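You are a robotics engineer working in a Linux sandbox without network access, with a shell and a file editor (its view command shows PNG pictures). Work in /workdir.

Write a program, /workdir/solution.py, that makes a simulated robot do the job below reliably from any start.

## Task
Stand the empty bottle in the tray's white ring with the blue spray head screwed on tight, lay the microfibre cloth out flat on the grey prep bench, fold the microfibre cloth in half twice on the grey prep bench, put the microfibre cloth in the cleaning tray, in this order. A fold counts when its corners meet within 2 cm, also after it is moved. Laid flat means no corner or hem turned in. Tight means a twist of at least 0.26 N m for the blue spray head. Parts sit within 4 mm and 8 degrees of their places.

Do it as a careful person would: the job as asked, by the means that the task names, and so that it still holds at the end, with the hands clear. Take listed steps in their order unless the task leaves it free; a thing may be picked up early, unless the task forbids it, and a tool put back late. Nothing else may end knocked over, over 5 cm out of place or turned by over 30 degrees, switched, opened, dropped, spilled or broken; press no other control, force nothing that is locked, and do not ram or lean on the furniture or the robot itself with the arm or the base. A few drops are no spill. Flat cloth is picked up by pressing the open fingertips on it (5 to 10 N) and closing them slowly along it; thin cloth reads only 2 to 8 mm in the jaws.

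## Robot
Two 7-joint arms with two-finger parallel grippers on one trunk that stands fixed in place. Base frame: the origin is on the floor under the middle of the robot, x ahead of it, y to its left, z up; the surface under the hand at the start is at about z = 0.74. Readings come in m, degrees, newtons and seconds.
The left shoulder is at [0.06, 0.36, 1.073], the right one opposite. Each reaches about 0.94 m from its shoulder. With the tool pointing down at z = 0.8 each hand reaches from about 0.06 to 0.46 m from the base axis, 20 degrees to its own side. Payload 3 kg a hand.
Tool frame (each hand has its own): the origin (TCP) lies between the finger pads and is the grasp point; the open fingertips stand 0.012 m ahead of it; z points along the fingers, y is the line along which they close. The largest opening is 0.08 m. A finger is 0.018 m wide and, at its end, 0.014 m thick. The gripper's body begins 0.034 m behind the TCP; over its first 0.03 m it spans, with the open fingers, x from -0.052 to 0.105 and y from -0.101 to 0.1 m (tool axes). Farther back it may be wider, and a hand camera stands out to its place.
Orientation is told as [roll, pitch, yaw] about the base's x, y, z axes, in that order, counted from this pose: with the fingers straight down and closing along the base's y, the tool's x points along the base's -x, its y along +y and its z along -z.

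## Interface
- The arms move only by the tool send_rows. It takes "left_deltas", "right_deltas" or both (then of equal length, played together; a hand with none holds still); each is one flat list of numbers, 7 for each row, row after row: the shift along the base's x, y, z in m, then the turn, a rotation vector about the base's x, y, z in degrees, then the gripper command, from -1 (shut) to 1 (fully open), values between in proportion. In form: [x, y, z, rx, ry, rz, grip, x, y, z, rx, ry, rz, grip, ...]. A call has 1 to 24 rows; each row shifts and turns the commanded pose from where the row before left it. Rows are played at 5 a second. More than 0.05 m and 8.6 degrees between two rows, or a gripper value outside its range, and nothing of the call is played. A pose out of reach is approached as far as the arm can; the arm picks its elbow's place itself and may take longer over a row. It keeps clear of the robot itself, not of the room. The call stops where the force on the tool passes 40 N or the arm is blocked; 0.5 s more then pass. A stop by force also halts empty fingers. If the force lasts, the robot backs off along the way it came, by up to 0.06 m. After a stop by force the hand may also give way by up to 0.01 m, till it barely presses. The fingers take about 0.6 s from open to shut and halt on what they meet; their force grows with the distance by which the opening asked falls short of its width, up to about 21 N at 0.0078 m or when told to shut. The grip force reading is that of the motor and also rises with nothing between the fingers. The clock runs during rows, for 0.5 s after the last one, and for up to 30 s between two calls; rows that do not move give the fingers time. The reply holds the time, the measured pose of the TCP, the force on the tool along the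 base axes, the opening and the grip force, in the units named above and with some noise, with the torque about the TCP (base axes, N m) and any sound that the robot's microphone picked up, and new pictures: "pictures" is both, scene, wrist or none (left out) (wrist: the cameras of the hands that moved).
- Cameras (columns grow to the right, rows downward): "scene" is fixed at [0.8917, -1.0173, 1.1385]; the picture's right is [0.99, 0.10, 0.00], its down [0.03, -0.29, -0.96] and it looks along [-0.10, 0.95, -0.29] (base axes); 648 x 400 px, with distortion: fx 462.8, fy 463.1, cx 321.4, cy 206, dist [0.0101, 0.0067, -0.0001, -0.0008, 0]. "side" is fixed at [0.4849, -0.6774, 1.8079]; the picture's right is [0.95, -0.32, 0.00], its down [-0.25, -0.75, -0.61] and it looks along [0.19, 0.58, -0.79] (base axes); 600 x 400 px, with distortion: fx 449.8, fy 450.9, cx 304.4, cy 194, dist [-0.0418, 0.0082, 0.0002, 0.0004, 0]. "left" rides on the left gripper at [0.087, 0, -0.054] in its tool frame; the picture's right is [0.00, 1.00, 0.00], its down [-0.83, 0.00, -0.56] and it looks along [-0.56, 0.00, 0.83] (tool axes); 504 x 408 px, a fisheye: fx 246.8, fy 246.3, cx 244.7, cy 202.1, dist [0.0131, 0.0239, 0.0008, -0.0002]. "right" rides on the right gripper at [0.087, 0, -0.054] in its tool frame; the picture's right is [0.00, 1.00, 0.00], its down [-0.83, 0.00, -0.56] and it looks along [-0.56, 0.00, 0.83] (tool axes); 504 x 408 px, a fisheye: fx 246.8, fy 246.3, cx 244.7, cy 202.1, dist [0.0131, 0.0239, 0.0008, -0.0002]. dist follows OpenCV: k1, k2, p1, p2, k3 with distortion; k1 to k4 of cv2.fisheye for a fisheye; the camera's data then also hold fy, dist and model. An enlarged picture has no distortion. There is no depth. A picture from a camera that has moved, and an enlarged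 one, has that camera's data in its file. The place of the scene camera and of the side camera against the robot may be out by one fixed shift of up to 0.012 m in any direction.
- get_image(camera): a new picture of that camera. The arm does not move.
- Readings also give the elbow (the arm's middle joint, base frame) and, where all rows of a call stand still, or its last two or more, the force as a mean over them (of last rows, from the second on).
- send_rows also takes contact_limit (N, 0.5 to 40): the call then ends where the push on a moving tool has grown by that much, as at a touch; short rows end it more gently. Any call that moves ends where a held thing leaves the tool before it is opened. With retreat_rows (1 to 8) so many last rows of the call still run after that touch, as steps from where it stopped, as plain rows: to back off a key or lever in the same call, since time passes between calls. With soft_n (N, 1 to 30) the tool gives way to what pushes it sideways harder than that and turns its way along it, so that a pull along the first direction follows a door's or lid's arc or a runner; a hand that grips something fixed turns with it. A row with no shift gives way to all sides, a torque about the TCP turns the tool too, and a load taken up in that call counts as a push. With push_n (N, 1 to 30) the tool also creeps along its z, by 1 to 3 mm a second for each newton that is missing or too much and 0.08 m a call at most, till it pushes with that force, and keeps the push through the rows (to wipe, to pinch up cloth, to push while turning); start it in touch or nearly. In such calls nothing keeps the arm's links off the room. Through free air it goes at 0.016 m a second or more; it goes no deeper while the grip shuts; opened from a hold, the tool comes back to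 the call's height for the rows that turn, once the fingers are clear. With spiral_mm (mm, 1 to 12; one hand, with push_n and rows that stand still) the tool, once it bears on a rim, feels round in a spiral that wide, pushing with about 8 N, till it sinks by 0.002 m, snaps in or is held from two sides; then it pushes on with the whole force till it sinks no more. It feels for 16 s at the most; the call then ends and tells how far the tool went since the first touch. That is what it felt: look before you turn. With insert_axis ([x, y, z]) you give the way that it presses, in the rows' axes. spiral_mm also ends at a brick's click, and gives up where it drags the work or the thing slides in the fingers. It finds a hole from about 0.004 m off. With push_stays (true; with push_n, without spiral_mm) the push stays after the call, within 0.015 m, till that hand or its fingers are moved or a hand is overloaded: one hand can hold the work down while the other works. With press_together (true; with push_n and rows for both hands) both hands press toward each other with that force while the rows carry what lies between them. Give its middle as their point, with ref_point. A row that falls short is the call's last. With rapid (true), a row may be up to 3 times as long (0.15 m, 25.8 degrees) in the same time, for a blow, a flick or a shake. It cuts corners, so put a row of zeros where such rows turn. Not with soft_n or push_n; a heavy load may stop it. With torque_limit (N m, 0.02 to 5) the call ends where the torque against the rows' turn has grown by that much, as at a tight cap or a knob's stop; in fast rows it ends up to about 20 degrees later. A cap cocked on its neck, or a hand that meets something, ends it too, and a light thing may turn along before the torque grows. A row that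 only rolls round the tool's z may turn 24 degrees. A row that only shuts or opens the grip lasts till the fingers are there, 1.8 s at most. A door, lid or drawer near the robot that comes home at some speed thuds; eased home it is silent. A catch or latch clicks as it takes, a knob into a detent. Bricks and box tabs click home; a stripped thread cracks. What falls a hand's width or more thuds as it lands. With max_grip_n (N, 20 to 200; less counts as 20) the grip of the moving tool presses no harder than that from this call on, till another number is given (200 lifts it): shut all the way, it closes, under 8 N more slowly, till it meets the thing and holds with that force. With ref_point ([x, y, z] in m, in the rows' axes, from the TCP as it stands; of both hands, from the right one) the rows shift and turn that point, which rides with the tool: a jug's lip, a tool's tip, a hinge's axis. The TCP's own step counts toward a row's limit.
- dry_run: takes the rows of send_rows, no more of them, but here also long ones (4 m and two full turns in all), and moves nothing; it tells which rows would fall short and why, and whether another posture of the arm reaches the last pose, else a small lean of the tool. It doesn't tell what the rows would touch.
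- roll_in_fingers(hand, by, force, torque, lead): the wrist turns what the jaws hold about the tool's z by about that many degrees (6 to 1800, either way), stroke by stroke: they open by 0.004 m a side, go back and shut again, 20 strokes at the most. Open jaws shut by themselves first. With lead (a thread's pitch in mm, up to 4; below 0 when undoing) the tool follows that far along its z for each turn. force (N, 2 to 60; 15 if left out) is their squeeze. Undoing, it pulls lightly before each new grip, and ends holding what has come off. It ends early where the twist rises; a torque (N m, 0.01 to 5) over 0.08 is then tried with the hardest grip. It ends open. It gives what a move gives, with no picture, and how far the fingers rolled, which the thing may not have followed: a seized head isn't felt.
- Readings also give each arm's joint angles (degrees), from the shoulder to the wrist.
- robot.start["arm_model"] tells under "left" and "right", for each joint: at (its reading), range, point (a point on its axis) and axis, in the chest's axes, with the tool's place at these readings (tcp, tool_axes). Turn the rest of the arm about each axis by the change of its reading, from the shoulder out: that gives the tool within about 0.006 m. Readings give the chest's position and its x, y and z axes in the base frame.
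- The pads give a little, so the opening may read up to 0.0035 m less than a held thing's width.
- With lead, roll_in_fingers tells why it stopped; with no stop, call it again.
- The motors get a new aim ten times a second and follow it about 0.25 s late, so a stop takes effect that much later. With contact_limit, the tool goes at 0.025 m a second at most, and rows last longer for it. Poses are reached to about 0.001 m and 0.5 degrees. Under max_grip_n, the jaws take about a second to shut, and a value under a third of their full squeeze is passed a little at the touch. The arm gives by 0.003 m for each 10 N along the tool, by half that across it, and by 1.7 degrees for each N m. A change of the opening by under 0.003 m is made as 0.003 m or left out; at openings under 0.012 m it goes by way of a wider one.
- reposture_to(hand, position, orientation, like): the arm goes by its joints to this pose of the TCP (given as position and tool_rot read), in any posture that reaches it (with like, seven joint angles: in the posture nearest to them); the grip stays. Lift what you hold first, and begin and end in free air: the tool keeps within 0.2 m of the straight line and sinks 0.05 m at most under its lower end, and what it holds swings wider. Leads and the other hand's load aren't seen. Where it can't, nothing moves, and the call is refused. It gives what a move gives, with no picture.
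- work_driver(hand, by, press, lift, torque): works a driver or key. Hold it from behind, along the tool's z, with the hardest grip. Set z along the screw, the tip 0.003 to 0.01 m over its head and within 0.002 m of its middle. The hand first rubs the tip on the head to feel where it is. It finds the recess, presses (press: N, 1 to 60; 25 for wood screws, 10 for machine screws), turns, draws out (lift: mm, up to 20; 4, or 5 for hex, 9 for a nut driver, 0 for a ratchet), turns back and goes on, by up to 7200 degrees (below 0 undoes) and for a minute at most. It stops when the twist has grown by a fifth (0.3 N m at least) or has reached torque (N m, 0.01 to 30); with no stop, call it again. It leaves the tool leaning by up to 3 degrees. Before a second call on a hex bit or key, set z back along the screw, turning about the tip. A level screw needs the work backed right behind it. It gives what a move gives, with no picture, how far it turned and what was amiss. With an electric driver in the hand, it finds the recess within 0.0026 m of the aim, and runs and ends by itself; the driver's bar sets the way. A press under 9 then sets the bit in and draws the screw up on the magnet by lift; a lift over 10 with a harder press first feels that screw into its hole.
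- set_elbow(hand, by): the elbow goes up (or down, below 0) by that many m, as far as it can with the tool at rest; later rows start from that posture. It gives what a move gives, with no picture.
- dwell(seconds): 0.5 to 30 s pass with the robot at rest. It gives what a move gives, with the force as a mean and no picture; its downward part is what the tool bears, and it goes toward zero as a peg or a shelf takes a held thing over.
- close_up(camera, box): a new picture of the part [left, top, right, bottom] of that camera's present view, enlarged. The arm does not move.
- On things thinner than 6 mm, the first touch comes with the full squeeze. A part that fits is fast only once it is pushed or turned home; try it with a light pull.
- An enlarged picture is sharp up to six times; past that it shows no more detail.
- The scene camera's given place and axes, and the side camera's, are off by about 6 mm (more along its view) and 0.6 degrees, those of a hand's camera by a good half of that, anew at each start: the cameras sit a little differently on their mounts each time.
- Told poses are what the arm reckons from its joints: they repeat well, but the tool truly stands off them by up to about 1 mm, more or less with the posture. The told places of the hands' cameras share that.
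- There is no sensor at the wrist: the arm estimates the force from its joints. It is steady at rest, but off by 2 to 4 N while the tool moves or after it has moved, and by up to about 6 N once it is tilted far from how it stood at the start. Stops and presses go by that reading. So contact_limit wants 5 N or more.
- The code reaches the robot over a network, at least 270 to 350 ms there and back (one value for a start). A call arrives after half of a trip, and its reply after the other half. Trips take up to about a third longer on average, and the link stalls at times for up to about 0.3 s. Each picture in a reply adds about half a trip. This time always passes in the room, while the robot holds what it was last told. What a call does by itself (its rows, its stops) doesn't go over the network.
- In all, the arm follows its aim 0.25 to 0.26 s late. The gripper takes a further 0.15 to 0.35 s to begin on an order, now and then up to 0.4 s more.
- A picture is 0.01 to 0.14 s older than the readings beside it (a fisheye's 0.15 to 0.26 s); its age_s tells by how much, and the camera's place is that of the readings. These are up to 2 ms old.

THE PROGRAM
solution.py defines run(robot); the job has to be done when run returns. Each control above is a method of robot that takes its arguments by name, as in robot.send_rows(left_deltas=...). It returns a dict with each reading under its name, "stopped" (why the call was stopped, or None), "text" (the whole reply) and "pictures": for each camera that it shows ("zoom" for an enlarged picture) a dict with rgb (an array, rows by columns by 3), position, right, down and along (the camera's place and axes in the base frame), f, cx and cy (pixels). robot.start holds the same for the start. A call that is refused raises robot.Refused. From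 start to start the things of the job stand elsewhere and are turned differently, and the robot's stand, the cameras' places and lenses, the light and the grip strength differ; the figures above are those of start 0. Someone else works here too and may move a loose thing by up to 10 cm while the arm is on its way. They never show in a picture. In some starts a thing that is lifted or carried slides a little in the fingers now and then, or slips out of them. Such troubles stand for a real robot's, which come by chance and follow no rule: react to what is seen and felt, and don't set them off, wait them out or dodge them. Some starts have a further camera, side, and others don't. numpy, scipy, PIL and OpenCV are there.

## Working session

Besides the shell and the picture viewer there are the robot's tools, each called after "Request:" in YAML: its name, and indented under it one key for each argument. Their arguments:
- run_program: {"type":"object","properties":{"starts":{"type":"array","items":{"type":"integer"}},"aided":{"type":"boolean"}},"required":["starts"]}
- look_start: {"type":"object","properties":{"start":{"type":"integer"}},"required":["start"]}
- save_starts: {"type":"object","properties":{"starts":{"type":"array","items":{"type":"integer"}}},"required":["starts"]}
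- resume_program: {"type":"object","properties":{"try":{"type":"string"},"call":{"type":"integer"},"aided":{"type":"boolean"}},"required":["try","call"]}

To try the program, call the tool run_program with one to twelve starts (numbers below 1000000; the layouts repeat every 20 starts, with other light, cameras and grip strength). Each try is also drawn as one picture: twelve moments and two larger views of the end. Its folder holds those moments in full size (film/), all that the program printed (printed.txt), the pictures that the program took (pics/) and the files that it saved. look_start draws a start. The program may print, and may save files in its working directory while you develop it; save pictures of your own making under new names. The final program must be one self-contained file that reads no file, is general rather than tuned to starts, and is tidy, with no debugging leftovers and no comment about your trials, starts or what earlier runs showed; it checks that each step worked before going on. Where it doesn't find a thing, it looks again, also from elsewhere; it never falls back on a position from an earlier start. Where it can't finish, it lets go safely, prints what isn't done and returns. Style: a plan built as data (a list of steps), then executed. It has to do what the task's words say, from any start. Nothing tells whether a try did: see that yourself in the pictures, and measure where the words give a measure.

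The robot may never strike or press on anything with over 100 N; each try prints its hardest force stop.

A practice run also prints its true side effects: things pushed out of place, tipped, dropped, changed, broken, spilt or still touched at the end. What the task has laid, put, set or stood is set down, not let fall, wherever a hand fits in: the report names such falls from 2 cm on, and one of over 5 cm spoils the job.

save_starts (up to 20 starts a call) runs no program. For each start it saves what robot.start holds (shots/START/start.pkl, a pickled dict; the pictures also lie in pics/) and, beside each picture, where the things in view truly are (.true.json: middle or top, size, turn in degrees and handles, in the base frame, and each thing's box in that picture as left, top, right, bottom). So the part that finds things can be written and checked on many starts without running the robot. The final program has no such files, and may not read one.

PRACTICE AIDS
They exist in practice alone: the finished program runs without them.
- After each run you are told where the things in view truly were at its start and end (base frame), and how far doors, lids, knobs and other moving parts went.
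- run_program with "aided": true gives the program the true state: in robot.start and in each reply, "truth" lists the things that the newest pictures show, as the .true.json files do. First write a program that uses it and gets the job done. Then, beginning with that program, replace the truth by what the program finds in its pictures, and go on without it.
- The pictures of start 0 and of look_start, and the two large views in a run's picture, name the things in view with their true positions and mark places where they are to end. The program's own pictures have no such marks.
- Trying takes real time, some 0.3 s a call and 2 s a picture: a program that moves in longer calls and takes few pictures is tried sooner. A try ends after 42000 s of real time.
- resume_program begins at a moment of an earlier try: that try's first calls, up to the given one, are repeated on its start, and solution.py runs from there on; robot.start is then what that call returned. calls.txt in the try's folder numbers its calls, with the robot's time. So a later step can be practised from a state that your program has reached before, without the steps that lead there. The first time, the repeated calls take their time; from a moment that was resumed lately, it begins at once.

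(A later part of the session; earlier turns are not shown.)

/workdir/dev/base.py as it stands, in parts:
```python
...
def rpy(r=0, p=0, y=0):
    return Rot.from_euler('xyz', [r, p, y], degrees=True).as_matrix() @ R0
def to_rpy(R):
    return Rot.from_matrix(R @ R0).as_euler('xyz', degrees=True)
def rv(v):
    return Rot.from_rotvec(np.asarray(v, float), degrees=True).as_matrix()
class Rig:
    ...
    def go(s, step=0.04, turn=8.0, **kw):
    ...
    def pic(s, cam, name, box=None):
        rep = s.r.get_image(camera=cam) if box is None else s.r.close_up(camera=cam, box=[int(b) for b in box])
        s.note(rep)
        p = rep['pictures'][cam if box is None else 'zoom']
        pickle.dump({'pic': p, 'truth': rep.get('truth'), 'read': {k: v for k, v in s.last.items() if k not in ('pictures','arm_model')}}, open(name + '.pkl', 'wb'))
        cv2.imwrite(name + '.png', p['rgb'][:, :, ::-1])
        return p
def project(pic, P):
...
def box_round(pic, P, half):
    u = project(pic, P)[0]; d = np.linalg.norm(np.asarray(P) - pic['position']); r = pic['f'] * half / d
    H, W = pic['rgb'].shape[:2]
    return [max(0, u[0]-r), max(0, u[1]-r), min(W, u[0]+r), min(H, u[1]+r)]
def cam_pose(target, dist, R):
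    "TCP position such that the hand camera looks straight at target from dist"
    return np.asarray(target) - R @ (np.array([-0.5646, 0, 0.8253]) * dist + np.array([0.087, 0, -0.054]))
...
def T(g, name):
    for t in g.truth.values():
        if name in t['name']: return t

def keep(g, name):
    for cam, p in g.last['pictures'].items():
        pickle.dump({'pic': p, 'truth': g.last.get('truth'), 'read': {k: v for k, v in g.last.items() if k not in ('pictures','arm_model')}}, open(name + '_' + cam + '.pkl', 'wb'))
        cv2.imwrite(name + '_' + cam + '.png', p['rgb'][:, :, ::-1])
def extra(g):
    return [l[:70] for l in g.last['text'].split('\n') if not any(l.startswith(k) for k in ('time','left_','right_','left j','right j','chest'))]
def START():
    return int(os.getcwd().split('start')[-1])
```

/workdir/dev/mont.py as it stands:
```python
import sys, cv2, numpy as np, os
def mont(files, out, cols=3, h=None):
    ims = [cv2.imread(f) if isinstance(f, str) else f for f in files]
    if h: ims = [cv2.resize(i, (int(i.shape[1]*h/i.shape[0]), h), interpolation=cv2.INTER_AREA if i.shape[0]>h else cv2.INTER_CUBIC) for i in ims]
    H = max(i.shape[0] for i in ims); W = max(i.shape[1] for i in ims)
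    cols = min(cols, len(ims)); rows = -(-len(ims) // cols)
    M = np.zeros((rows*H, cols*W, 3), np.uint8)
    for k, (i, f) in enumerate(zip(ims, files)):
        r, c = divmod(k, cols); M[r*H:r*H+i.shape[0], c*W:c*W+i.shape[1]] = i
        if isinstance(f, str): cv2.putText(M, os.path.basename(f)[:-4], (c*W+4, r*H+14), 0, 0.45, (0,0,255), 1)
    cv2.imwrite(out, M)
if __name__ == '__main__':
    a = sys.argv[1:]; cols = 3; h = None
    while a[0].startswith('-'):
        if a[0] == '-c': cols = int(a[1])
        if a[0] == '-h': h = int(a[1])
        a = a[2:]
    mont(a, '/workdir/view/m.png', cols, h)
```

Request:
run_program:
  starts: [0,1,2,7,9,11]
  aided: true

```text
start 0: the program ran to its end; ended at 72 s after 29 calls; force stops 0; side effects: kit head is still touched; picture: runs/009_start0/film.png
truly, at the start (base frame, m): empty spray bottle middle [0.653, -0.015, 0.822], turned -89.0 degrees; blue spray head middle [0.617, -0.111, 0.844], turned -78.0 degrees; microfibre cloth middle [0.479, -0.193, 0.761], its own corners [[0.436, -0.087, 0.747], [0.457, -0.23, 0.742], [0.437, -0.179, 0.804], [0.558, -0.093, 0.742]], 30% lying open; grey prep bench top [0.715, 0.15, 0.74], turned -90.0 degrees; kit tray top [0.493, 0.46, 0.744], turned -90.0 degrees; new spray trigger middle [0.613, -0.093, 0.902], turned to -0.0 degrees (shut 0.0, open 22.0); steel stand middle [0.618, -0.117, 0.816], turned -78.0 degrees
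truly, at the end (base frame, m): empty spray bottle middle [0.631, 0.505, 0.826], turned -141.0 degrees; blue spray head middle [0.625, 0.505, 0.86], turned 0.0 degrees; microfibre cloth middle [0.479, -0.193, 0.761], its own corners [[0.436, -0.087, 0.747], [0.457, -0.23, 0.742], [0.437, -0.179, 0.804], [0.558, -0.093, 0.742]], 30% lying open; grey prep bench top [0.715, 0.15, 0.74], turned -90.0 degrees; kit tray top [0.492, 0.462, 0.744], turned -89.0 degrees; new spray trigger middle [0.605, 0.505, 0.918], turned to -0.0 degrees (shut 0.0, open 22.0); cleaning tray middle [0.524, 0.462, 0.753], turned -89.0 degrees; steel stand middle [0.618, -0.117, 0.816], turned -78.0 degrees
truly, parts that move: new spray trigger turns from 0 (shut) to 22 (open) degrees: -0 at the start, -0 to -0 on the way, -0 at the end
 0.822] -89.0 1 head [0.652, -0.009, 0.859] -78.0 1
stroke t 42.4 real 248 R [0.6527, -0.0149, 0.9334] -78.1 T 0.0 0.17 F [1.7, -0.1, 4.5] w 0.0189 0.0437 20.7 [] bot [0.653, -0.015, 0.822] -89.0 0 head [0.654, -0.021, 0.857] 102.0 0
regrasp t 47.8 real 284 R [0.6528, -0.015, 0.9336] 102.0 T 0.0 0.2 F [1.0, 0.1, 1.4] w 0.0189 0.0437 21.4 [] bot [0.653, -0.015, 0.822] -89.0 0 head [0.654, -0.021, 0.857] 102.0 0
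stroke t 49.5 real 296 R [0.6531, -0.015, 0.9329] 53.8 T -0.13 0.44 F [0.2, -1.5, 2.1] w 0.0192 0.0437 21.0 ['stopped in row 5 (right hand): the torque grew by the amount asked; th'] bot [0.653, -0.014, 0.822] -90.0 0 head [0.649, -0.019, 0.856] 53.0 0
0 t 50.6 real 302 R [0.6532, -0.0154, 0.933] 48.9 T 0.4 -0.33 F [0.2, -1.2, 0.8] w 0.0189 0.0433 21.3 [] bot [0.653, -0.015, 0.822] -92.0 0 head [0.649, -0.019, 0.856] 49.0 0
1 t 51.6 real 309 R [0.6533, -0.0154, 0.933] 43.0 T 0.67 -0.54 F [-0.8, 0.6, 0.6] w 0.02 0.0433 21.1 [] bot [0.652, -0.015, 0.822] -93.0 0 head [0.648, -0.02, 0.856] 48.0 0
top t 57.8 real 336 R [0.4498, -0.2999, 1.0799] -1.0 T -0.14 0.07 F [0.9, -0.1, 1.0] w 0.0795 0.0799 0.1 [] bot [0.653, -0.015, 0.822] -97.0 0 head [0.649, -0.019, 0.856] 44.0 0
top t=57.8 real=336 []
    left [0.6553, -0.014, 0.9962] [-1.2, -0.3, 48.3] F [0.0, -0.3, 1.0] T [-0.11, 0.12, 0.07] w 0.0799 0.1 q [37, 30, -6, 86, 3, 61, 78]
    right [0.4498, -0.2999, 1.0799] [-0.2, -0.1, -1.0] F [0.9, -0.1, 1.0] T [0.13, 0.15, -0.14] w 0.0795 0.1 q [11, -27, -2, 145, -1, 62, 10]
carry t 66.6 real 384 R [0.4498, -0.2998, 1.08] -1.0 T -0.12 0.07 F [-0.3, 0.5, 0.9] w 0.0795 0.0189 0.0 [] bot [0.651, 0.431, 0.869] -140.0 0 head [0.646, 0.431, 0.903] 0.0 0
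ring t 68.9 real 402 R [0.45, -0.2997, 1.0799] -1.0 T -0.12 -0.07 F [0.2, 0.3, 0.4] w 0.0795 0.0189 0.0 [] bot [0.63, 0.505, 0.869] -141.0 0 head [0.624, 0.505, 0.903] 0.0 0
in t 72.1 real 421 R [0.4498, -0.2997, 1.08] -1.0 T -0.1 0.19 F [-0.7, 0.2, 1.8] w 0.0795 0.0189 0.1 ['stopped in row 11 (left hand): the force on the tool changed by as muc'] bot [0.631, 0.505, 0.826] -141.0 0 head [0.624, 0.505, 0.86] 0.0 0
in t=72.1 real=421 ['stopped in row 11 (left hand): the force on the tool changed by as much as was asked; the commanded pose now l']
    left [0.6296, 0.505, 0.9349] [0.1, 0.1, -0.2] F [0.1, -0.4, 2.1] T [-0.08, -0.01, 0.19] w 0.0189 21.5 q [1, 17, -16, 118, 6, 45, -18]
    right [0.4498, -0.2997, 1.08] [-0.2, -0.1, -1.0] F [-0.7, 0.2, 1.8] T [0.11, -0.03, -0.1] w 0.0795 0.1 q [11, -27, -1, 145, -1, 62, 10]

start 1: the program ran to its end; ended at 71 s after 29 calls; force stops 0; side effects: kit head is still touched; picture: runs/009_start1/film.png
truly, at the start (base frame, m): empty spray bottle middle [0.632, -0.006, 0.822], turned -94.0 degrees; blue spray head middle [0.667, -0.089, 0.844], turned -60.0 degrees; microfibre cloth middle [0.479, -0.193, 0.761], its own corners [[0.436, -0.087, 0.747], [0.457, -0.23, 0.742], [0.437, -0.179, 0.804], [0.558, -0.093, 0.742]], 30% lying open; grey prep bench top [0.715, 0.15, 0.74], turned -90.0 degrees; kit tray top [0.493, 0.46, 0.744], turned -90.0 degrees; new spray trigger middle [0.657, -0.073, 0.902], turned to -0.0 degrees (shut 0.0, open 22.0); steel stand middle [0.67, -0.095, 0.816], turned -60.0 degrees
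truly, at the end (base frame, m): empty spray bottle middle [0.632, 0.504, 0.844], turned -173.0 degrees; blue spray head middle [0.626, 0.504, 0.878], turned 0.0 degrees; microfibre cloth middle [0.479, -0.193, 0.761], its own corners [[0.436, -0.087, 0.747], [0.457, -0.23, 0.742], [0.437, -0.179, 0.804], [0.558, -0.093, 0.742]], 30% lying open; grey prep bench top [0.715, 0.15, 0.74], turned -90.0 degrees; kit tray top [0.493, 0.461, 0.744], turned -90.0 degrees; new spray trigger middle [0.607, 0.504, 0.936], turned to -0.0 degrees (shut 0.0, open 22.0); cleaning tray middle [0.525, 0.461, 0.753], turned -90.0 degrees; steel stand middle [0.67, -0.095, 0.816], turned -60.0 degrees
truly, parts that move: new spray trigger turns from 0 (shut) to 22 (open) degrees: -0 at the start, -0 to -0 on the way, -0 at the end
-93.0 0 head [0.629, -0.001, 0.858] -60.0 0
stroke t 42.4 real 237 R [0.6323, -0.0056, 0.9297] -59.9 T 0.17 0.16 F [-1.2, 0.9, 1.1] w 0.019 0.0426 43.4 [] bot [0.633, -0.006, 0.822] -93.0 0 head [0.636, -0.011, 0.856] 120.0 0
regrasp t 47.6 real 264 R [0.6329, -0.0063, 0.9291] 120.3 T 0.06 0.31 F [-0.7, -0.9, 1.2] w 0.019 0.0426 42.2 [] bot [0.633, -0.006, 0.822] -93.0 0 head [0.636, -0.011, 0.856] 120.0 0
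stroke t 49.1 real 274 R [0.6325, -0.0062, 0.9287] 88.3 T -0.36 0.46 F [-0.2, -0.2, -0.3] w 0.019 0.0426 42.9 ['stopped in row 4 (right hand): the torque grew by the amount asked; th'] bot [0.632, -0.006, 0.822] -93.0 0 head [0.632, -0.011, 0.856] 88.0 0
0 t 50.1 real 281 R [0.6328, -0.0064, 0.9287] 84.0 T 0.4 -0.16 F [-1.5, -1.3, -1.0] w 0.019 0.0426 42.9 [] bot [0.632, -0.006, 0.822] -94.0 0 head [0.632, -0.012, 0.856] 84.0 0
1 t 51.2 real 287 R [0.6323, -0.0064, 0.9285] 78.3 T 0.71 -0.44 F [-0.8, -0.8, -1.2] w 0.019 0.0426 43.1 [] bot [0.632, -0.006, 0.822] -95.0 0 head [0.631, -0.011, 0.856] 79.0 0
top t 57.4 real 311 R [0.4508, -0.2996, 1.0797] -1.4 T 0.05 0.02 F [0.4, -1.5, 0.2] w 0.0802 0.0794 0.1 [] bot [0.632, -0.006, 0.822] -93.0 0 head [0.631, -0.012, 0.856] 80.0 0
top t=57.4 real=311 []
    left [0.6337, -0.0054, 0.9954] [-1.5, -0.1, 79.3] F [0.0, 0.3, 1.5] T [0.14, -0.07, 0.02] w 0.0794 0.1 q [36, 26, -4, 93, 1, 58, 111]
    right [0.4508, -0.2996, 1.0797] [-0.1, 0.0, -1.4] F [0.4, -1.5, 0.2] T [0.2, -0.03, 0.05] w 0.0802 0.1 q [6, -27, 1, 144, 0, 62, 9]
carry t 66.3 real 353 R [0.4504, -0.3, 1.0797] -1.4 T 0.02 -0.02 F [-0.1, 0.2, -0.6] w 0.0802 0.019 0.0 [] bot [0.652, 0.431, 0.87] -173.0 0 head [0.646, 0.431, 0.903] 0.0 0
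ring t 68.6 real 366 R [0.4504, -0.2999, 1.0797] -1.3 T 0.03 -0.02 F [-0.2, 0.3, -0.6] w 0.0802 0.019 0.1 [] bot [0.632, 0.504, 0.868] -173.0 0 head [0.626, 0.504, 0.902] 0.0 0
in t 71.0 real 388 R [0.4504, -0.2999, 1.0797] -1.4 T 0.02 0.06 F [0.4, 0.0, -1.3] w 0.0802 0.019 0.0 ['stopped in row 7 (left hand): the force on the tool changed by as much'] bot [0.632, 0.504, 0.844] -173.0 0 head [0.626, 0.504, 0.878] 0.0 0
in t=71.0 real=388 ['stopped in row 7 (left hand): the force on the tool changed by as much as was asked; the commanded pose now li']
    left [0.6303, 0.5043, 0.9529] [0.0, -0.2, 0.2] F [-0.7, -0.2, 0.5] T [-0.06, -0.06, 0.06] w 0.019 43.0 q [-3, 15, -10, 117, 3, 47, -16]
    right [0.4504, -0.2999, 1.0797] [-0.1, 0.0, -1.4] F [0.4, 0.0, -1.3] T [0.0, -0.15, 0.02] w 0.0802 0.0 q [6, -27, 1, 144, 0, 62, 9]

start 2: the program ran to its end; ended at 64 s after 30 calls; force stops 0; side effects: none; picture: runs/009_start2/film.png
truly, at the start (base frame, m): empty spray bottle middle [0.721, 0.084, 0.822], turned -57.0 degrees; blue spray head middle [0.739, -0.025, 0.844], turned -77.0 degrees; microfibre cloth middle [0.529, -0.143, 0.761], its own corners [[0.486, -0.037, 0.747], [0.507, -0.18, 0.742], [0.487, -0.129, 0.804], [0.608, -0.043, 0.742]], 30% lying open; grey prep bench top [0.765, 0.2, 0.74], turned -90.0 degrees; kit tray top [0.543, 0.51, 0.744], turned -90.0 degrees; new spray trigger middle [0.734, -0.007, 0.902], turned to -0.0 degrees (shut 0.0, open 22.0); steel stand middle [0.74, -0.031, 0.816], turned -77.0 degrees; cleaning tray middle [0.575, 0.51, 0.753], turned -90.0 degrees
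truly, at the end (base frame, m): empty spray bottle middle [0.722, 0.09, 0.822], turned -56.0 degrees; blue spray head middle [0.677, 0.045, 0.752], turned -112.0 degrees; microfibre cloth middle [0.529, -0.143, 0.761], its own corners [[0.486, -0.037, 0.747], [0.507, -0.18, 0.742], [0.487, -0.129, 0.804], [0.608, -0.043, 0.742]], 30% lying open; grey prep bench top [0.765, 0.2, 0.74], turned -90.0 degrees; kit tray top [0.543, 0.51, 0.744], turned -90.0 degrees; cleaning tray middle [0.575, 0.51, 0.753], turned -90.0 degrees
truly, parts that move: new spray trigger turns from 0 (shut) to 22 (open) degrees: -0 at the start, -0 to -0 on the way, -0 at the end
6 T 0.04 -0.42 F [-0.1, -4.4, -0.6] w 0.019 0.0432 28.4 [] bot [0.721, 0.089, 0.822] -57.0 1 head [0.714, 0.07, 0.871] -175.0 10
2 t 34.1 real 201 R [0.7222, 0.0725, 0.9471] 0.0 T 0.08 -0.46 F [-0.5, -3.6, -0.1] w 0.019 0.0432 28.0 [] bot [0.721, 0.09, 0.822] -57.0 1 head [0.713, 0.07, 0.871] 180.0 10
3 t 35.4 real 208 R [0.7217, 0.0724, 0.9474] -6.2 T -0.04 -0.42 F [-3.5, -4.2, -0.4] w 0.019 0.0432 28.0 [] bot [0.722, 0.09, 0.822] -56.0 1 head [0.712, 0.071, 0.871] 173.0 10
4 t 36.4 real 214 R [0.7212, 0.0729, 0.9474] -12.3 T 0.02 -0.39 F [-3.6, -4.7, 0.2] w 0.019 0.0432 28.4 [] bot [0.722, 0.09, 0.822] -56.0 1 head [0.711, 0.072, 0.871] 167.0 10
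5 t 37.5 real 219 R [0.7212, 0.0724, 0.9473] -18.0 T 0.07 -0.44 F [-4.0, -5.1, -1.5] w 0.019 0.0432 28.0 [] bot [0.722, 0.09, 0.822] -56.0 1 head [0.711, 0.073, 0.871] 162.0 10
6 t 38.6 real 227 R [0.7207, 0.0719, 0.9471] -24.1 T 0.25 -0.34 F [-4.2, -5.3, 0.4] w 0.019 0.0432 28.1 [] bot [0.722, 0.091, 0.822] -56.0 1 head [0.71, 0.073, 0.871] 156.0 10
7 t 39.8 real 235 R [0.7206, 0.0715, 0.947] -30.1 T 0.09 -0.34 F [-4.9, -5.1, 1.5] w 0.019 0.0434 28.3 [] bot [0.723, 0.091, 0.822] -56.0 1 head [0.71, 0.073, 0.871] 149.0 11
top t 46.9 real 263 R [0.4517, -0.2976, 1.0797] -0.1 T -0.1 -0.04 F [-1.0, -0.8, -1.5] w 0.0797 0.0799 0.0 [] bot [0.722, 0.09, 0.822] -56.0 0 head [0.677, 0.045, 0.752] -112.0 88
top t=46.9 real=263 []
    left [0.7203, 0.0807, 0.9948] [0.3, -0.2, -31.5] F [-0.6, -1.5, 2.1] T [0.23, -0.02, -0.04] w 0.0799 0.1 q [25, 34, -3, 80, 2, 64, -9]
    right [0.4517, -0.2976, 1.0797] [0.7, -0.4, -0.1] F [-1.0, -0.8, -1.5] T [-0.01, -0.31, -0.1] w 0.0797 0.0 q [21, -27, -11, 144, -5, 62, 13]
carry t 58.3 real 292 R [0.452, -0.2976, 1.0798] -0.1 T 0.08 -0.02 F [-1.1, -0.3, -1.4] w 0.0797 0.0 0.0 [] bot [0.722, 0.09, 0.822] -56.0 0 head [0.677, 0.045, 0.752] -112.0 88
ring t 60.7 real 301 R [0.452, -0.2976, 1.0797] -0.1 T 0.1 -0.07 F [-1.1, 0.6, -1.5] w 0.0797 0.0 0.0 [] bot [0.722, 0.09, 0.822] -56.0 0 head [0.677, 0.045, 0.752] -112.0 88
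in t 64.0 real 309 R [0.4519, -0.2976, 1.0798] -0.1 T 0.09 -0.01 F [-1.0, 0.6, -1.4] w 0.0797 0.0 0.0 [] bot [0.722, 0.09, 0.822] -56.0 0 head [0.677, 0.045, 0.752] -112.0 88
in t=64.0 real=309 []
    left [0.68, 0.5563, 0.9253] [0.1, -0.2, -0.2] F [1.2, -0.3, 1.8] T [0.17, 0.08, -0.01] w 0.0 21.8 q [0, 28, -18, 103, 11, 50, -24]
    right [0.4519, -0.2976, 1.0798] [0.7, -0.4, -0.1] F [-1.0, 0.6, -1.4] T [-0.06, -0.23, 0.09] w 0.0797 0.0 q [21, -27, -11, 144, -5, 62, 13]

start 7: the program ran to its end; ended at 75 s after 29 calls; force stops 0; side effects: kit head is still touched; picture: runs/009_start7/film.png
truly, at the start (base frame, m): empty spray bottle middle [0.643, 0.117, 0.822], turned -70.0 degrees; blue spray head middle [0.67, 0.006, 0.844], turned -58.0 degrees; microfibre cloth middle [0.479, -0.093, 0.761], its own corners [[0.436, 0.013, 0.747], [0.457, -0.13, 0.742], [0.437, -0.079, 0.804], [0.558, 0.007, 0.742]], 30% lying open; grey prep bench top [0.715, 0.25, 0.74], turned -90.0 degrees; kit tray top [0.493, 0.56, 0.744], turned -90.0 degrees; new spray trigger middle [0.66, 0.022, 0.902], turned to -0.0 degrees (shut 0.0, open 22.0)
truly, at the end (base frame, m): empty spray bottle middle [0.63, 0.604, 0.826], turned -101.0 degrees; blue spray head middle [0.637, 0.604, 0.86], turned -180.0 degrees; microfibre cloth middle [0.479, -0.093, 0.761], its own corners [[0.436, 0.013, 0.747], [0.457, -0.13, 0.742], [0.437, -0.079, 0.804], [0.558, 0.007, 0.742]], 30% lying open; grey prep bench top [0.715, 0.25, 0.74], turned -90.0 degrees; kit tray top [0.491, 0.562, 0.744], turned -89.0 degrees; cleaning tray middle [0.523, 0.562, 0.753], turned -89.0 degrees
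truly, parts that move: new spray trigger turns from 0 (shut) to 22 (open) degrees: -0 at the start, -0 to -0 on the way, -0 at the end
.643, 0.117, 0.822] -70.0 0 head [0.64, 0.122, 0.857] -58.0 0
stroke t 47.4 real 241 R [0.644, 0.1177, 0.9303] 47.4 T -0.21 0.15 F [-1.3, 0.7, -0.6] w 0.019 0.0441 41.5 ['stopped in row 6 (right hand): the torque grew by the amount asked; th'] bot [0.643, 0.117, 0.822] -70.0 0 head [0.647, 0.122, 0.856] -132.0 0
0 t 48.5 real 247 R [0.6438, 0.1176, 0.9302] 42.3 T 0.47 -0.43 F [-0.2, 2.1, -0.4] w 0.019 0.0441 41.7 [] bot [0.643, 0.117, 0.822] -71.0 0 head [0.647, 0.121, 0.856] -138.0 0
1 t 49.6 real 254 R [0.6438, 0.1177, 0.9302] 36.6 T 0.6 -0.58 F [0.1, 0.3, -1.1] w 0.019 0.0441 42.7 [] bot [0.643, 0.117, 0.822] -71.0 0 head [0.648, 0.121, 0.856] -143.0 0
2 t 50.7 real 260 R [0.6439, 0.1175, 0.9301] 30.5 T 0.53 -0.58 F [-0.5, 0.8, -2.6] w 0.019 0.0441 42.0 [] bot [0.643, 0.117, 0.822] -71.0 0 head [0.648, 0.12, 0.856] -149.0 0
3 t 51.8 real 267 R [0.6436, 0.1177, 0.93] 24.9 T 0.67 -0.83 F [0.6, 0.1, -2.2] w 0.019 0.0441 42.3 [] bot [0.642, 0.117, 0.822] -76.0 0 head [0.648, 0.12, 0.856] -155.0 0
top t 59.1 real 297 R [0.4503, -0.2998, 1.0804] -1.3 T 0.12 0.05 F [-1.4, 1.2, -2.4] w 0.0799 0.0799 0.1 [] bot [0.643, 0.117, 0.822] -74.0 0 head [0.648, 0.12, 0.856] -153.0 0
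top t=59.1 real=297 []
    left [0.6433, 0.1173, 0.9941] [-1.3, -0.1, 25.2] F [-0.3, 0.4, -0.2] T [-0.08, -0.03, 0.05] w 0.0799 0.0 q [23, 18, -1, 106, 1, 54, 46]
    right [0.4503, -0.2998, 1.0804] [0.1, 0.0, -1.3] F [-1.4, 1.2, -2.4] T [-0.08, -0.19, 0.12] w 0.0799 0.1 q [5, -27, 3, 144, 1, 62, 8]
carry t 68.6 real 336 R [0.4506, -0.2996, 1.0804] -1.3 T 0.1 -0.08 F [-1.3, 2.5, -1.8] w 0.0799 0.019 0.1 [] bot [0.65, 0.53, 0.868] -101.0 0 head [0.656, 0.53, 0.902] -180.0 0
ring t 71.1 real 350 R [0.4504, -0.2999, 1.0803] -1.3 T 0.08 -0.1 F [-0.4, 3.1, -0.9] w 0.0799 0.019 0.2 [] bot [0.63, 0.604, 0.869] -101.0 0 head [0.636, 0.604, 0.903] -180.0 0
in t 74.3 real 367 R [0.4503, -0.2999, 1.0804] -1.3 T 0.11 0.04 F [-1.8, 3.7, -1.1] w 0.0799 0.019 0.1 ['stopped in row 11 (left hand): the force on the tool changed by as muc'] bot [0.63, 0.604, 0.826] -101.0 0 head [0.636, 0.604, 0.86] -180.0 0
in t=74.3 real=367 ['stopped in row 11 (left hand): the force on the tool changed by as much as was asked; the commanded pose now l']
    left [0.6304, 0.6047, 0.9361] [0.0, 0.2, 0.4] F [1.2, 0.5, 1.1] T [-0.08, -0.09, 0.04] w 0.019 41.7 q [-8, 22, -15, 110, 7, 48, -27]
    right [0.4503, -0.2999, 1.0804] [0.1, 0.0, -1.3] F [-1.8, 3.7, -1.1] T [-0.41, -0.45, 0.11] w 0.0799 0.1 q [5, -27, 3, 144, 1, 62, 8]

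start 9: the program ran to its end; ended at 59 s after 30 calls; force stops 0; side effects: none; picture: runs/009_start9/film.png
truly, at the start (base frame, m): empty spray bottle middle [0.56, -0.019, 0.822], turned -94.0 degrees; blue spray head middle [0.52, -0.12, 0.844], turned -72.0 degrees; microfibre cloth middle [0.379, -0.243, 0.761], its own corners [[0.336, -0.137, 0.747], [0.357, -0.28, 0.742], [0.337, -0.229, 0.804], [0.458, -0.143, 0.742]], 30% lying open; grey prep bench top [0.615, 0.1, 0.74], turned -90.0 degrees; kit tray top [0.393, 0.41, 0.744], turned -90.0 degrees; new spray trigger middle [0.514, -0.102, 0.902], turned to -0.0 degrees (shut 0.0, open 22.0); steel stand middle [0.522, -0.126, 0.816], turned -72.0 degrees; cleaning tray middle [0.425, 0.41, 0.753], turned -90.0 degrees
truly, at the end (base frame, m): empty spray bottle middle [0.56, -0.019, 0.822], turned -94.0 degrees; blue spray head middle [0.52, -0.119, 0.844], turned -69.0 degrees; microfibre cloth middle [0.379, -0.243, 0.761], its own corners [[0.336, -0.137, 0.747], [0.357, -0.28, 0.742], [0.337, -0.229, 0.804], [0.458, -0.143, 0.742]], 30% lying open; grey prep bench top [0.615, 0.1, 0.74], turned -90.0 degrees; kit tray top [0.393, 0.41, 0.744], turned -90.0 degrees; cleaning tray middle [0.425, 0.41, 0.753], turned -90.0 degrees; new spray trigger middle [0.513, -0.101, 0.902], turned to -0.0 degrees (shut 0.0, open 22.0); steel stand middle [0.522, -0.126, 0.816], turned -72.0 degrees
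truly, parts that move: new spray trigger turns from 0 (shut) to 22 (open) degrees: -0 at the start, -0 to -0 on the way, -0 at the end
.844] -69.0 0
1 t 27.6 real 141 R [0.5606, -0.0197, 0.9183] 34.5 T -0.04 0.11 F [2.2, -1.6, 1.9] w 0.0 0.0438 15.6 [] bot [0.56, -0.019, 0.822] -94.0 0 head [0.52, -0.119, 0.844] -69.0 0
2 t 28.7 real 146 R [0.5608, -0.0197, 0.918] 28.6 T 0.01 0.11 F [2.2, -2.6, 0.8] w 0.0 0.0438 15.3 [] bot [0.56, -0.019, 0.822] -94.0 0 head [0.52, -0.119, 0.844] -69.0 0
3 t 29.7 real 151 R [0.5606, -0.0197, 0.9183] 22.5 T -0.1 0.12 F [2.7, -0.6, 0.6] w 0.0 0.0438 15.9 [] bot [0.56, -0.019, 0.822] -94.0 0 head [0.52, -0.119, 0.844] -69.0 0
4 t 30.8 real 156 R [0.5611, -0.0192, 0.9182] 16.6 T -0.15 0.11 F [1.7, -1.9, 1.8] w 0.0 0.0438 15.8 [] bot [0.56, -0.019, 0.822] -94.0 0 head [0.52, -0.119, 0.844] -69.0 0
5 t 31.9 real 160 R [0.561, -0.0191, 0.9182] 10.7 T -0.12 0.1 F [0.7, -1.4, 1.0] w 0.0 0.0438 15.6 [] bot [0.56, -0.019, 0.822] -94.0 0 head [0.52, -0.119, 0.844] -69.0 0
6 t 32.9 real 166 R [0.5604, -0.0196, 0.9182] 4.6 T -0.12 0.09 F [2.4, -1.3, 0.7] w 0.0 0.0438 15.6 [] bot [0.56, -0.019, 0.822] -94.0 0 head [0.52, -0.119, 0.844] -69.0 0
7 t 34.0 real 171 R [0.5603, -0.0194, 0.9185] -1.6 T -0.11 0.1 F [1.5, -0.1, -0.2] w 0.0 0.0438 15.2 [] bot [0.56, -0.019, 0.822] -94.0 0 head [0.52, -0.119, 0.844] -69.0 0
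top t 42.1 real 199 R [0.4515, -0.2993, 1.0801] 0.3 T -0.04 0.02 F [1.4, -1.1, 0.5] w 0.08 0.0798 0.0 [] bot [0.56, -0.019, 0.822] -94.0 0 head [0.52, -0.119, 0.844] -69.0 0
top t=42.1 real=199 []
    left [0.5599, -0.0178, 0.9947] [0.1, -0.2, 110.9] F [1.0, -3.1, 1.7] T [0.49, 0.16, 0.02] w 0.0798 0.1 q [98, 47, -76, 103, 48, 71, 118]
    right [0.4515, -0.2993, 1.0801] [0.0, 0.1, 0.3] F [1.4, -1.1, 0.5] T [0.06, 0.16, -0.04] w 0.08 0.0 q [21, -27, -11, 144, -6, 62, 13]
carry t 49.7 real 223 R [0.4514, -0.2993, 1.08] 0.2 T 0.08 0.06 F [1.6, -1.5, 1.0] w 0.08 0.0 0.2 [] bot [0.56, -0.019, 0.822] -94.0 0 head [0.52, -0.119, 0.844] -69.0 0
ring t 55.3 real 238 R [0.4511, -0.2993, 1.0802] 0.2 T -0.07 0.15 F [1.4, -0.8, 1.3] w 0.08 0.0 0.2 [] bot [0.56, -0.019, 0.822] -94.0 0 head [0.52, -0.119, 0.844] -69.0 0
in t 58.5 real 247 R [0.4511, -0.2992, 1.0802] 0.3 T -0.1 0.06 F [2.0, 0.3, 1.2] w 0.08 0.0 0.1 [] bot [0.56, -0.019, 0.822] -94.0 0 head [0.52, -0.119, 0.844] -69.0 0
in t=58.5 real=247 []
    left [0.5298, 0.4544, 0.9256] [0.2, 0.0, 111.1] F [1.5, -2.6, 3.2] T [0.34, 0.27, 0.06] w 0.0 18.9 q [75, 52, -89, 135, 61, 64, 58]
    right [0.4511, -0.2992, 1.0802] [0.0, 0.1, 0.3] F [2.0, 0.3, 1.2] T [-0.03, 0.26, -0.1] w 0.08 0.1 q [21, -27, -11, 144, -6, 62, 13]

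start 11: the program ran to its end; ended at 67 s after 27 calls; force stops 0; side effects: kit head is still touched; picture: runs/009_start11/film.png
truly, at the start (base frame, m): empty spray bottle middle [0.552, -0.03, 0.822], turned -101.0 degrees; blue spray head middle [0.577, -0.16, 0.844], turned -87.0 degrees; microfibre cloth middle [0.379, -0.243, 0.761], its own corners [[0.336, -0.137, 0.747], [0.357, -0.28, 0.742], [0.337, -0.229, 0.804], [0.458, -0.143, 0.742]], 30% lying open; grey prep bench top [0.615, 0.1, 0.74], turned -90.0 degrees; kit tray top [0.393, 0.41, 0.744], turned -90.0 degrees; new spray trigger middle [0.576, -0.141, 0.902], turned to -0.0 degrees (shut 0.0, open 22.0); steel stand middle [0.577, -0.166, 0.816], turned -87.0 degrees
truly, at the end (base frame, m): empty spray bottle middle [0.532, 0.455, 0.826], turned -104.0 degrees; blue spray head middle [0.538, 0.454, 0.86], turned -180.0 degrees; microfibre cloth middle [0.379, -0.243, 0.761], its own corners [[0.336, -0.137, 0.747], [0.357, -0.28, 0.742], [0.337, -0.229, 0.804], [0.458, -0.143, 0.742]], 30% lying open; grey prep bench top [0.615, 0.1, 0.74], turned -90.0 degrees; kit tray top [0.392, 0.412, 0.744], turned -89.0 degrees; new spray trigger middle [0.557, 0.454, 0.918], turned to -0.0 degrees (shut 0.0, open 22.0); cleaning tray middle [0.424, 0.413, 0.753], turned -89.0 degrees; steel stand middle [0.577, -0.166, 0.816], turned -87.0 degrees
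truly, parts that move: new spray trigger turns from 0 (shut) to 22 (open) degrees: -0 at the start, -0 to -0 on the way, -0 at the end
0.552, -0.036, 0.859] 93.0 0
stroke t 36.6 real 201 R [0.5514, -0.0301, 0.9323] -87.2 T 0.08 -0.3 F [1.0, 0.8, 3.8] w 0.019 0.044 39.1 [] bot [0.552, -0.03, 0.822] -101.0 0 head [0.551, -0.024, 0.857] -87.0 0
regrasp t 42.0 real 225 R [0.5517, -0.0301, 0.932] 92.9 T 0.04 -0.16 F [0.5, 1.0, 0.2] w 0.019 0.044 39.0 [] bot [0.552, -0.03, 0.822] -101.0 0 head [0.552, -0.024, 0.857] -87.0 0
stroke t 44.3 real 239 R [0.5519, -0.0303, 0.9314] 9.8 T -0.42 0.33 F [-0.2, 2.3, 0.1] w 0.019 0.044 39.2 ['stopped in row 7 (right hand): the torque grew by the amount asked; th'] bot [0.552, -0.03, 0.822] -101.0 0 head [0.558, -0.029, 0.856] -170.0 0
0 t 45.4 real 245 R [0.5516, -0.0304, 0.9314] 5.3 T 0.42 -0.61 F [1.1, 0.4, 1.6] w 0.019 0.044 39.0 [] bot [0.552, -0.03, 0.822] -102.0 0 head [0.558, -0.029, 0.856] -175.0 0
1 t 46.4 real 251 R [0.5516, -0.0303, 0.9313] 0.1 T 0.95 -1.03 F [-0.9, 0.3, -0.3] w 0.019 0.044 39.1 [] bot [0.552, -0.03, 0.822] -104.0 0 head [0.558, -0.03, 0.856] -180.0 0
top t 52.7 real 277 R [0.4506, -0.2995, 1.0803] -1.4 T -0.08 0.07 F [-0.4, 1.2, -0.4] w 0.0799 0.0799 0.1 [] bot [0.552, -0.03, 0.822] -102.0 0 head [0.558, -0.029, 0.856] -178.0 0
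top t=52.7 real=277 []
    left [0.5529, -0.0301, 0.995] [-1.7, 0.1, 0.1] F [1.4, -0.4, 1.6] T [0.01, -0.03, 0.07] w 0.0799 0.0 q [32, 17, 5, 106, 0, 54, 38]
    right [0.4506, -0.2995, 1.0803] [0.1, 0.2, -1.4] F [-0.4, 1.2, -0.4] T [-0.06, -0.05, -0.08] w 0.0799 0.1 q [22, -27, -12, 144, -6, 63, 15]
carry t 61.4 real 313 R [0.4504, -0.2997, 1.0804] -1.4 T -0.03 -0.01 F [-0.8, -0.6, -1.1] w 0.0799 0.019 0.1 [] bot [0.551, 0.381, 0.869] -104.0 0 head [0.557, 0.381, 0.903] -180.0 0
ring t 63.8 real 328 R [0.4507, -0.2997, 1.0803] -1.4 T -0.06 0.02 F [0.5, -0.7, -1.2] w 0.0799 0.019 0.2 [] bot [0.531, 0.455, 0.868] -104.0 0 head [0.537, 0.455, 0.902] -180.0 0
in t 67.0 real 344 R [0.4505, -0.2996, 1.0804] -1.4 T -0.04 -0.01 F [0.1, -1.1, 0.2] w 0.0799 0.019 0.0 ['stopped in row 11 (left hand): the force on the tool changed by as muc'] bot [0.532, 0.455, 0.826] -104.0 0 head [0.538, 0.454, 0.86] -180.0 0
in t=67.0 real=344 ['stopped in row 11 (left hand): the force on the tool changed by as much as was asked; the commanded pose now l']
    left [0.5303, 0.4544, 0.9354] [0.2, 0.0, 0.1] F [-0.8, -1.4, 1.6] T [0.09, -0.33, -0.01] w 0.019 39.1 q [5, 0, -16, 140, 0, 39, -11]
    right [0.4505, -0.2996, 1.0804] [0.1, 0.2, -1.4] F [0.1, -1.1, 0.2] T [0.16, 0.02, -0.04] w 0.0799 0.0 q [22, -27, -12, 144, -6, 63, 15]
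```

```bash
cd /workdir/runs; ls; for d in 009* 01[0-4]*; do echo $d; tail -1 $d/calls.txt; grep -o "real [0-9]*" $d/printed.txt | tail -1; done
```

```text
002_start0
003_start0
004_start0
005_start0
006_start0
007_start0
008_start0
009_start0
009_start1
009_start11
009_start2
009_start7
009_start9
009_start0
29 72.1 s send_rows
real 421
009_start1
29 71.0 s send_rows
real 388
009_start11
27 67.0 s send_rows
real 344
009_start2
30 64.0 s send_rows
real 309
009_start7
29 74.3 s send_rows
real 367
009_start9
30 58.5 s send_rows
real 247
01[0-4]*tail: cannot open '01[0-4]*/calls.txt' for reading: No such file or directory
grep: 01[0-4]*/printed.txt: No such file or directory
```

```bash
cd /workdir/runs; for s in 2 9; do sed -n 2,8p 009_start$s/printed.txt | cut -c1-330; echo; done; python3 ../dev/mont.py -c 5 -h 330 009_start2/at_right.png 009_start2/lift_right.png 009_start2/over_right.png 009_start2/overz.png 009_start2/over_scene.png 009_start9/at_right.png 009_start9/lift_right.png 009_start0/over_right.png 009_start0/overz.png 009_start0/carryz.png
```

```text
pre t 7.0 real 33 R [0.7407, -0.0295, 0.974] 103.2 T 0.15 -0.23 F [-2.0, 0.1, -3.0] w 0.0799 0.0799 0.1 [] bot [0.721, 0.084, 0.822] -57.0 0 head [0.739, -0.025, 0.844] -77.0 0
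at t 10.6 real 50 R [0.7404, -0.0312, 0.9205] 102.7 T 0.06 -0.43 F [-0.8, 0.5, -1.5] w 0.0799 0.0799 0.1 [] bot [0.721, 0.084, 0.822] -57.0 0 head [0.739, -0.025, 0.844] -77.0 0
lift t 16.1 real 82 R [0.7404, -0.0307, 1.0796] 102.7 T 0.07 -0.39 F [-0.8, -0.2, -2.5] w 0.019 0.0432 27.9 [] bot [0.721, 0.084, 0.822] -57.0 0 head [0.739, -0.025, 1.003] -77.0 0
over t 18.1 real 95 R [0.729, 0.0289, 1.0791] 102.7 T 0.01 -0.38 F [-0.3, -0.8, -0.9] w 0.019 0.0432 28.2 ['right hand out of reach, approached as far as the arm can: row 4 (row '] bot [0.721, 0.084, 0.822] -57.0 0 head [0.727, 0.035, 1.003] -77.0 0
down t 20.4 real 115 R [0.7278, 0.0359, 1.0754] 102.7 T -0.05 -0.38 F [-1.1, -1.1, -1.5] w 0.019 0.0432 27.8 ['right hand out of reach, approached as far as the arm can: row 2 (row '] bot [0.721, 0.084, 0.822] -57.0 0 head [0.726, 0.041, 0.999] -77.0 0
touch t 28.0 real 164 R [0.7226, 0.0757, 0.9467] 102.7 T -0.05 -0.43 F [-0.7, -3.3, 0.8] w 0.019 0.0432 28.3 ['stopped in row 6 (right hand): the force on the tool changed by as muc'] bot [0.721, 0.086, 0.822] -56.0 1 head [0.723, 0.069, 0.871] -77.0 9
stroke t 30.9 real 182 R [0.7225, 0.0729, 0.9471] 17.7 T -0.01 -0.34 F [-0.4, -0.3, -0.2] w 0.019 0.0432 28.5 ['stopped in row 7 (right hand): the torque grew by the amount asked; th'] bot [0.721, 0.087, 0.822] -57.0 1 head [0.715, 0.069, 0.871] -163.0 10

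pre t 6.5 real 27 R [0.5218, -0.1263, 0.9751] 108.0 T 0.02 0.03 F [1.9, -1.0, 0.2] w 0.08 0.08 0.0 [] bot [0.56, -0.019, 0.822] -94.0 0 head [0.52, -0.12, 0.844] -72.0 0
at t 10.0 real 39 R [0.5225, -0.1255, 0.9197] 108.0 T -0.1 0.17 F [1.2, -1.0, -0.3] w 0.08 0.08 0.1 [] bot [0.56, -0.019, 0.822] -94.0 0 head [0.52, -0.12, 0.844] -72.0 0
lift t 14.4 real 72 R [0.5207, -0.1259, 1.0205] 108.1 T -0.02 0.15 F [2.0, -2.0, 1.5] w 0.0 0.0439 15.5 ['stopped in row 6 (right hand): the held thing left the tool; the comma'] bot [0.56, -0.019, 0.822] -94.0 0 head [0.52, -0.119, 0.844] -69.0 0
over t 17.1 real 89 R [0.5603, -0.0192, 1.0796] 108.0 T -0.23 0.15 F [1.8, -1.9, 1.3] w 0.0 0.0438 15.6 [] bot [0.56, -0.019, 0.822] -94.0 0 head [0.52, -0.119, 0.844] -69.0 0
down t 20.4 real 106 R [0.5593, -0.0182, 0.9551] 108.0 T -0.02 -0.01 F [0.9, -1.4, 1.9] w 0.0 0.0438 15.3 [] bot [0.56, -0.019, 0.822] -94.0 0 head [0.52, -0.119, 0.844] -69.0 0
touch t 22.7 real 121 R [0.5606, -0.0196, 0.9253] 108.0 T -0.22 0.02 F [3.1, -0.9, 1.2] w 0.0 0.0438 15.6 [] bot [0.56, -0.019, 0.822] -94.0 0 head [0.52, -0.119, 0.844] -69.0 0
stroke t 25.5 real 133 R [0.5608, -0.0194, 0.9182] 46.8 T -0.05 0.1 F [2.8, -0.2, 1.6] w 0.0 0.0438 16.2 ['stopped in row 5 (right hand): the torque grew by the amount asked; th'] bot [0.56, -0.018, 0.822] -94.0 0 head [0.52, -0.119, 0.844] -69.0 0
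```

View /workdir/view/m.png

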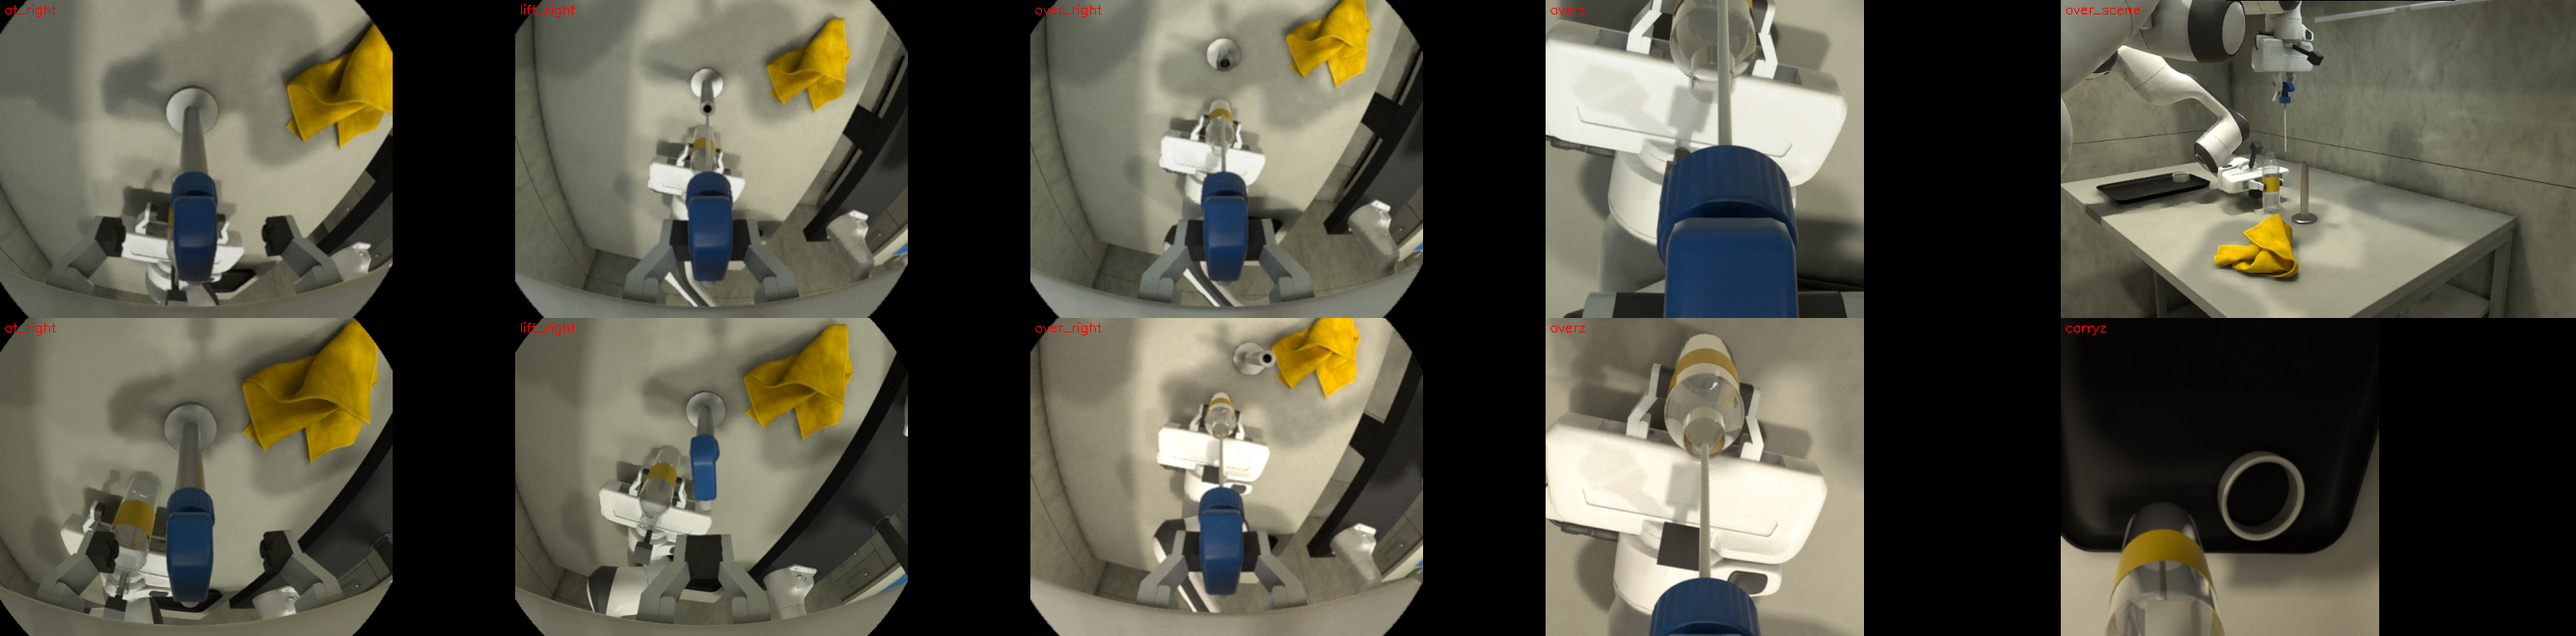

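```bash
cd /workdir && cat >> dev/base.py <<'EOF'
def G(w): return float(np.clip(w / 0.04 - 1, -1, 1))
def log(g, k, hands=('right',)):
    L = g.last; c = T(g, 'cloth')
    with open('log.txt', 'a') as f:
        print(k, 't', L['time'], *[f"{h[0]} {L[h+'_position']} F{L[h+'_contact_force'][2]} w{L[h+'_width']}" for h in hands], extra(g), c and (c['own_corners'], c['lies_open'], c['top_z']), file=f)
def clear_bottle(g, right=None):
    b = np.array(T(g,'bottle')['centre']); bx, by, _ = T(g,'bench')['top']
    R = rpy(0,0,-80)
    g.go(left=[dict(p=[b[0], b[1], 0.98], R=R, g=G(0.05), n=7), dict(n=1), dict(p=[b[0], b[1], 0.897], n=3), dict(n=1), dict(g=-1, n=1)], right=right or dict(n=1), rapid=True)
    q = [bx+0.04, by+0.36]
    return [dict(p=[b[0], b[1]+0.02, 0.902], n=2), dict(p=[*q, 0.902], n=9), dict(p=[*q, 0.897], n=2), dict(g=0.5, n=3), dict(p=[*q, 1.0], n=2)] if False else [dict(p=[b[0], b[1]+0.02, 0.902], n=2), dict(p=[bx+0.04, by+0.14, 0.902], n=5), dict(p=[*q, 0.902], n=5), dict(p=[*q, 0.897], n=2), dict(g=0.5, n=3), dict(p=[*q, 1.0], n=3)]
def pinch(g, n=6, push=6, **hands):
    "hands: name -> opening"
    return g.go(**{h: [dict(n=2), dict(g=-1, n=n, ramp=True), dict(n=2)] for h in hands}, push_n=push)
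def ortho(pic, x0, x1, y0, y1, z=0.742, res=0.001):
    X, Y = np.meshgrid(np.arange(x0, x1, res), np.arange(y0, y1, res), indexing='ij')
    uv = project(pic, np.stack([X, Y, np.full_like(X, z)], -1)).astype(np.float32)
    return cv2.remap(pic['rgb'], uv[..., 0], uv[..., 1], cv2.INTER_CUBIC)
EOF
cat > solution.py <<'EOF'
import sys, os, time
sys.path.insert(0, '/workdir/dev')
from base import *
V = {4:(90,0.030,0.040,1), 5:(0,0.015,0.050,1), 6:(90,0.022,0.060,1), 8:(0,0.035,0.030,1),
     10:(90,0.030,0.040,-1), 12:(0,0.015,0.050,-1), 13:(90,0.022,0.060,-1), 14:(0,0.010,0.036,-1)}
def run(robot):
    g = Rig(robot); yaw, ins, w, way = V[START()]
    bx, by, _ = T(g,'bench')['top']; x0 = bx - 0.395
    c = np.array(T(g,'cloth')['own_corners'][0]); q = c[:2] + ins * np.array([0.03, -1])
    R = rpy(0,0,yaw) if yaw == 0 else rpy(0,0,-80-8)
    rest = clear_bottle(g, right=dict(p=[0.38, by-0.5, 1.0], R=R, n=10))
    g.go(left=rest, right=[dict(n=7), dict(p=[*q, 0.88], R=R, g=G(w), n=6), dict(p=[*q, 0.80], n=3)], rapid=True)
    g.go(right=[dict(p=[*q, 0.757], n=3), dict(n=1)], pictures='wrist'); keep(g, 'a'); log(g, 'pre')
    pinch(g, right=w); log(g, 'pinched'); g.pic('right', 'b_right')
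    hang = np.array([x0+0.18, by-0.08, 1.13]); Rl = rv([0,0,-90]) @ rpy(0,-50,0)
    g.go(right=[dict(p=[*q, 0.80], n=2), dict(p=[q[0], q[1]+0.08, 1.0], n=5), dict(p=hang, n=5), dict(n=2)], left=dict(p=cam_pose(hang-[0,0,0.18], 0.42, Rl), R=Rl, n=12), rapid=True, pictures='both'); keep(g, 'c'); log(g, 'hang')
    g.pic('left', 'cz_left', box_round(g.last['pictures']['left'], hang-[0,0,0.17], 0.19))
    # lay it along +x, with the former top side up (way=1) or down (way=-1)
    R2 = rv([0,0,-90 if way == 1 else 90]) @ R
    if to_rpy(R2)[2] < -120 or to_rpy(R2)[2] > 170: R2 = rv([0,0,90 if way == 1 else -90]) @ R; sgn = -1
    else: sgn = 1
    xs = [x0+0.03, x0+0.46][::sgn]
    g.go(right=[dict(p=[xs[0], by, 1.13], R=R2, n=8), dict(n=2), dict(p=[xs[0]+sgn*0.03, by, 1.06], n=3), dict(p=[xs[0]+sgn*0.33, by, 0.80], n=10), dict(p=[xs[1], by, 0.775], n=4), dict(p=[xs[1], by, 0.76], n=2), dict(g=0, n=3), dict(p=[xs[1], by, 0.85], n=2), dict(p=[0.4,-0.3,1.0], n=4)], left=[dict(p=[0.45,0.45,1.1], R=rpy(0,20,0), n=10), dict(n=24), dict(p=cam_pose([x0+0.25,by,0.74], 0.4, rpy(0,20,0)), n=5), dict(n=1)], rapid=True, pictures='wrist'); keep(g, 'd'); log(g, 'laid')
    cv2.imwrite('e.png', ortho(g.last['pictures']['left'], x0-0.03, x0+0.53, by-0.28, by+0.28)[:,:,::-1])
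EOF
```

```text
(no output)
```

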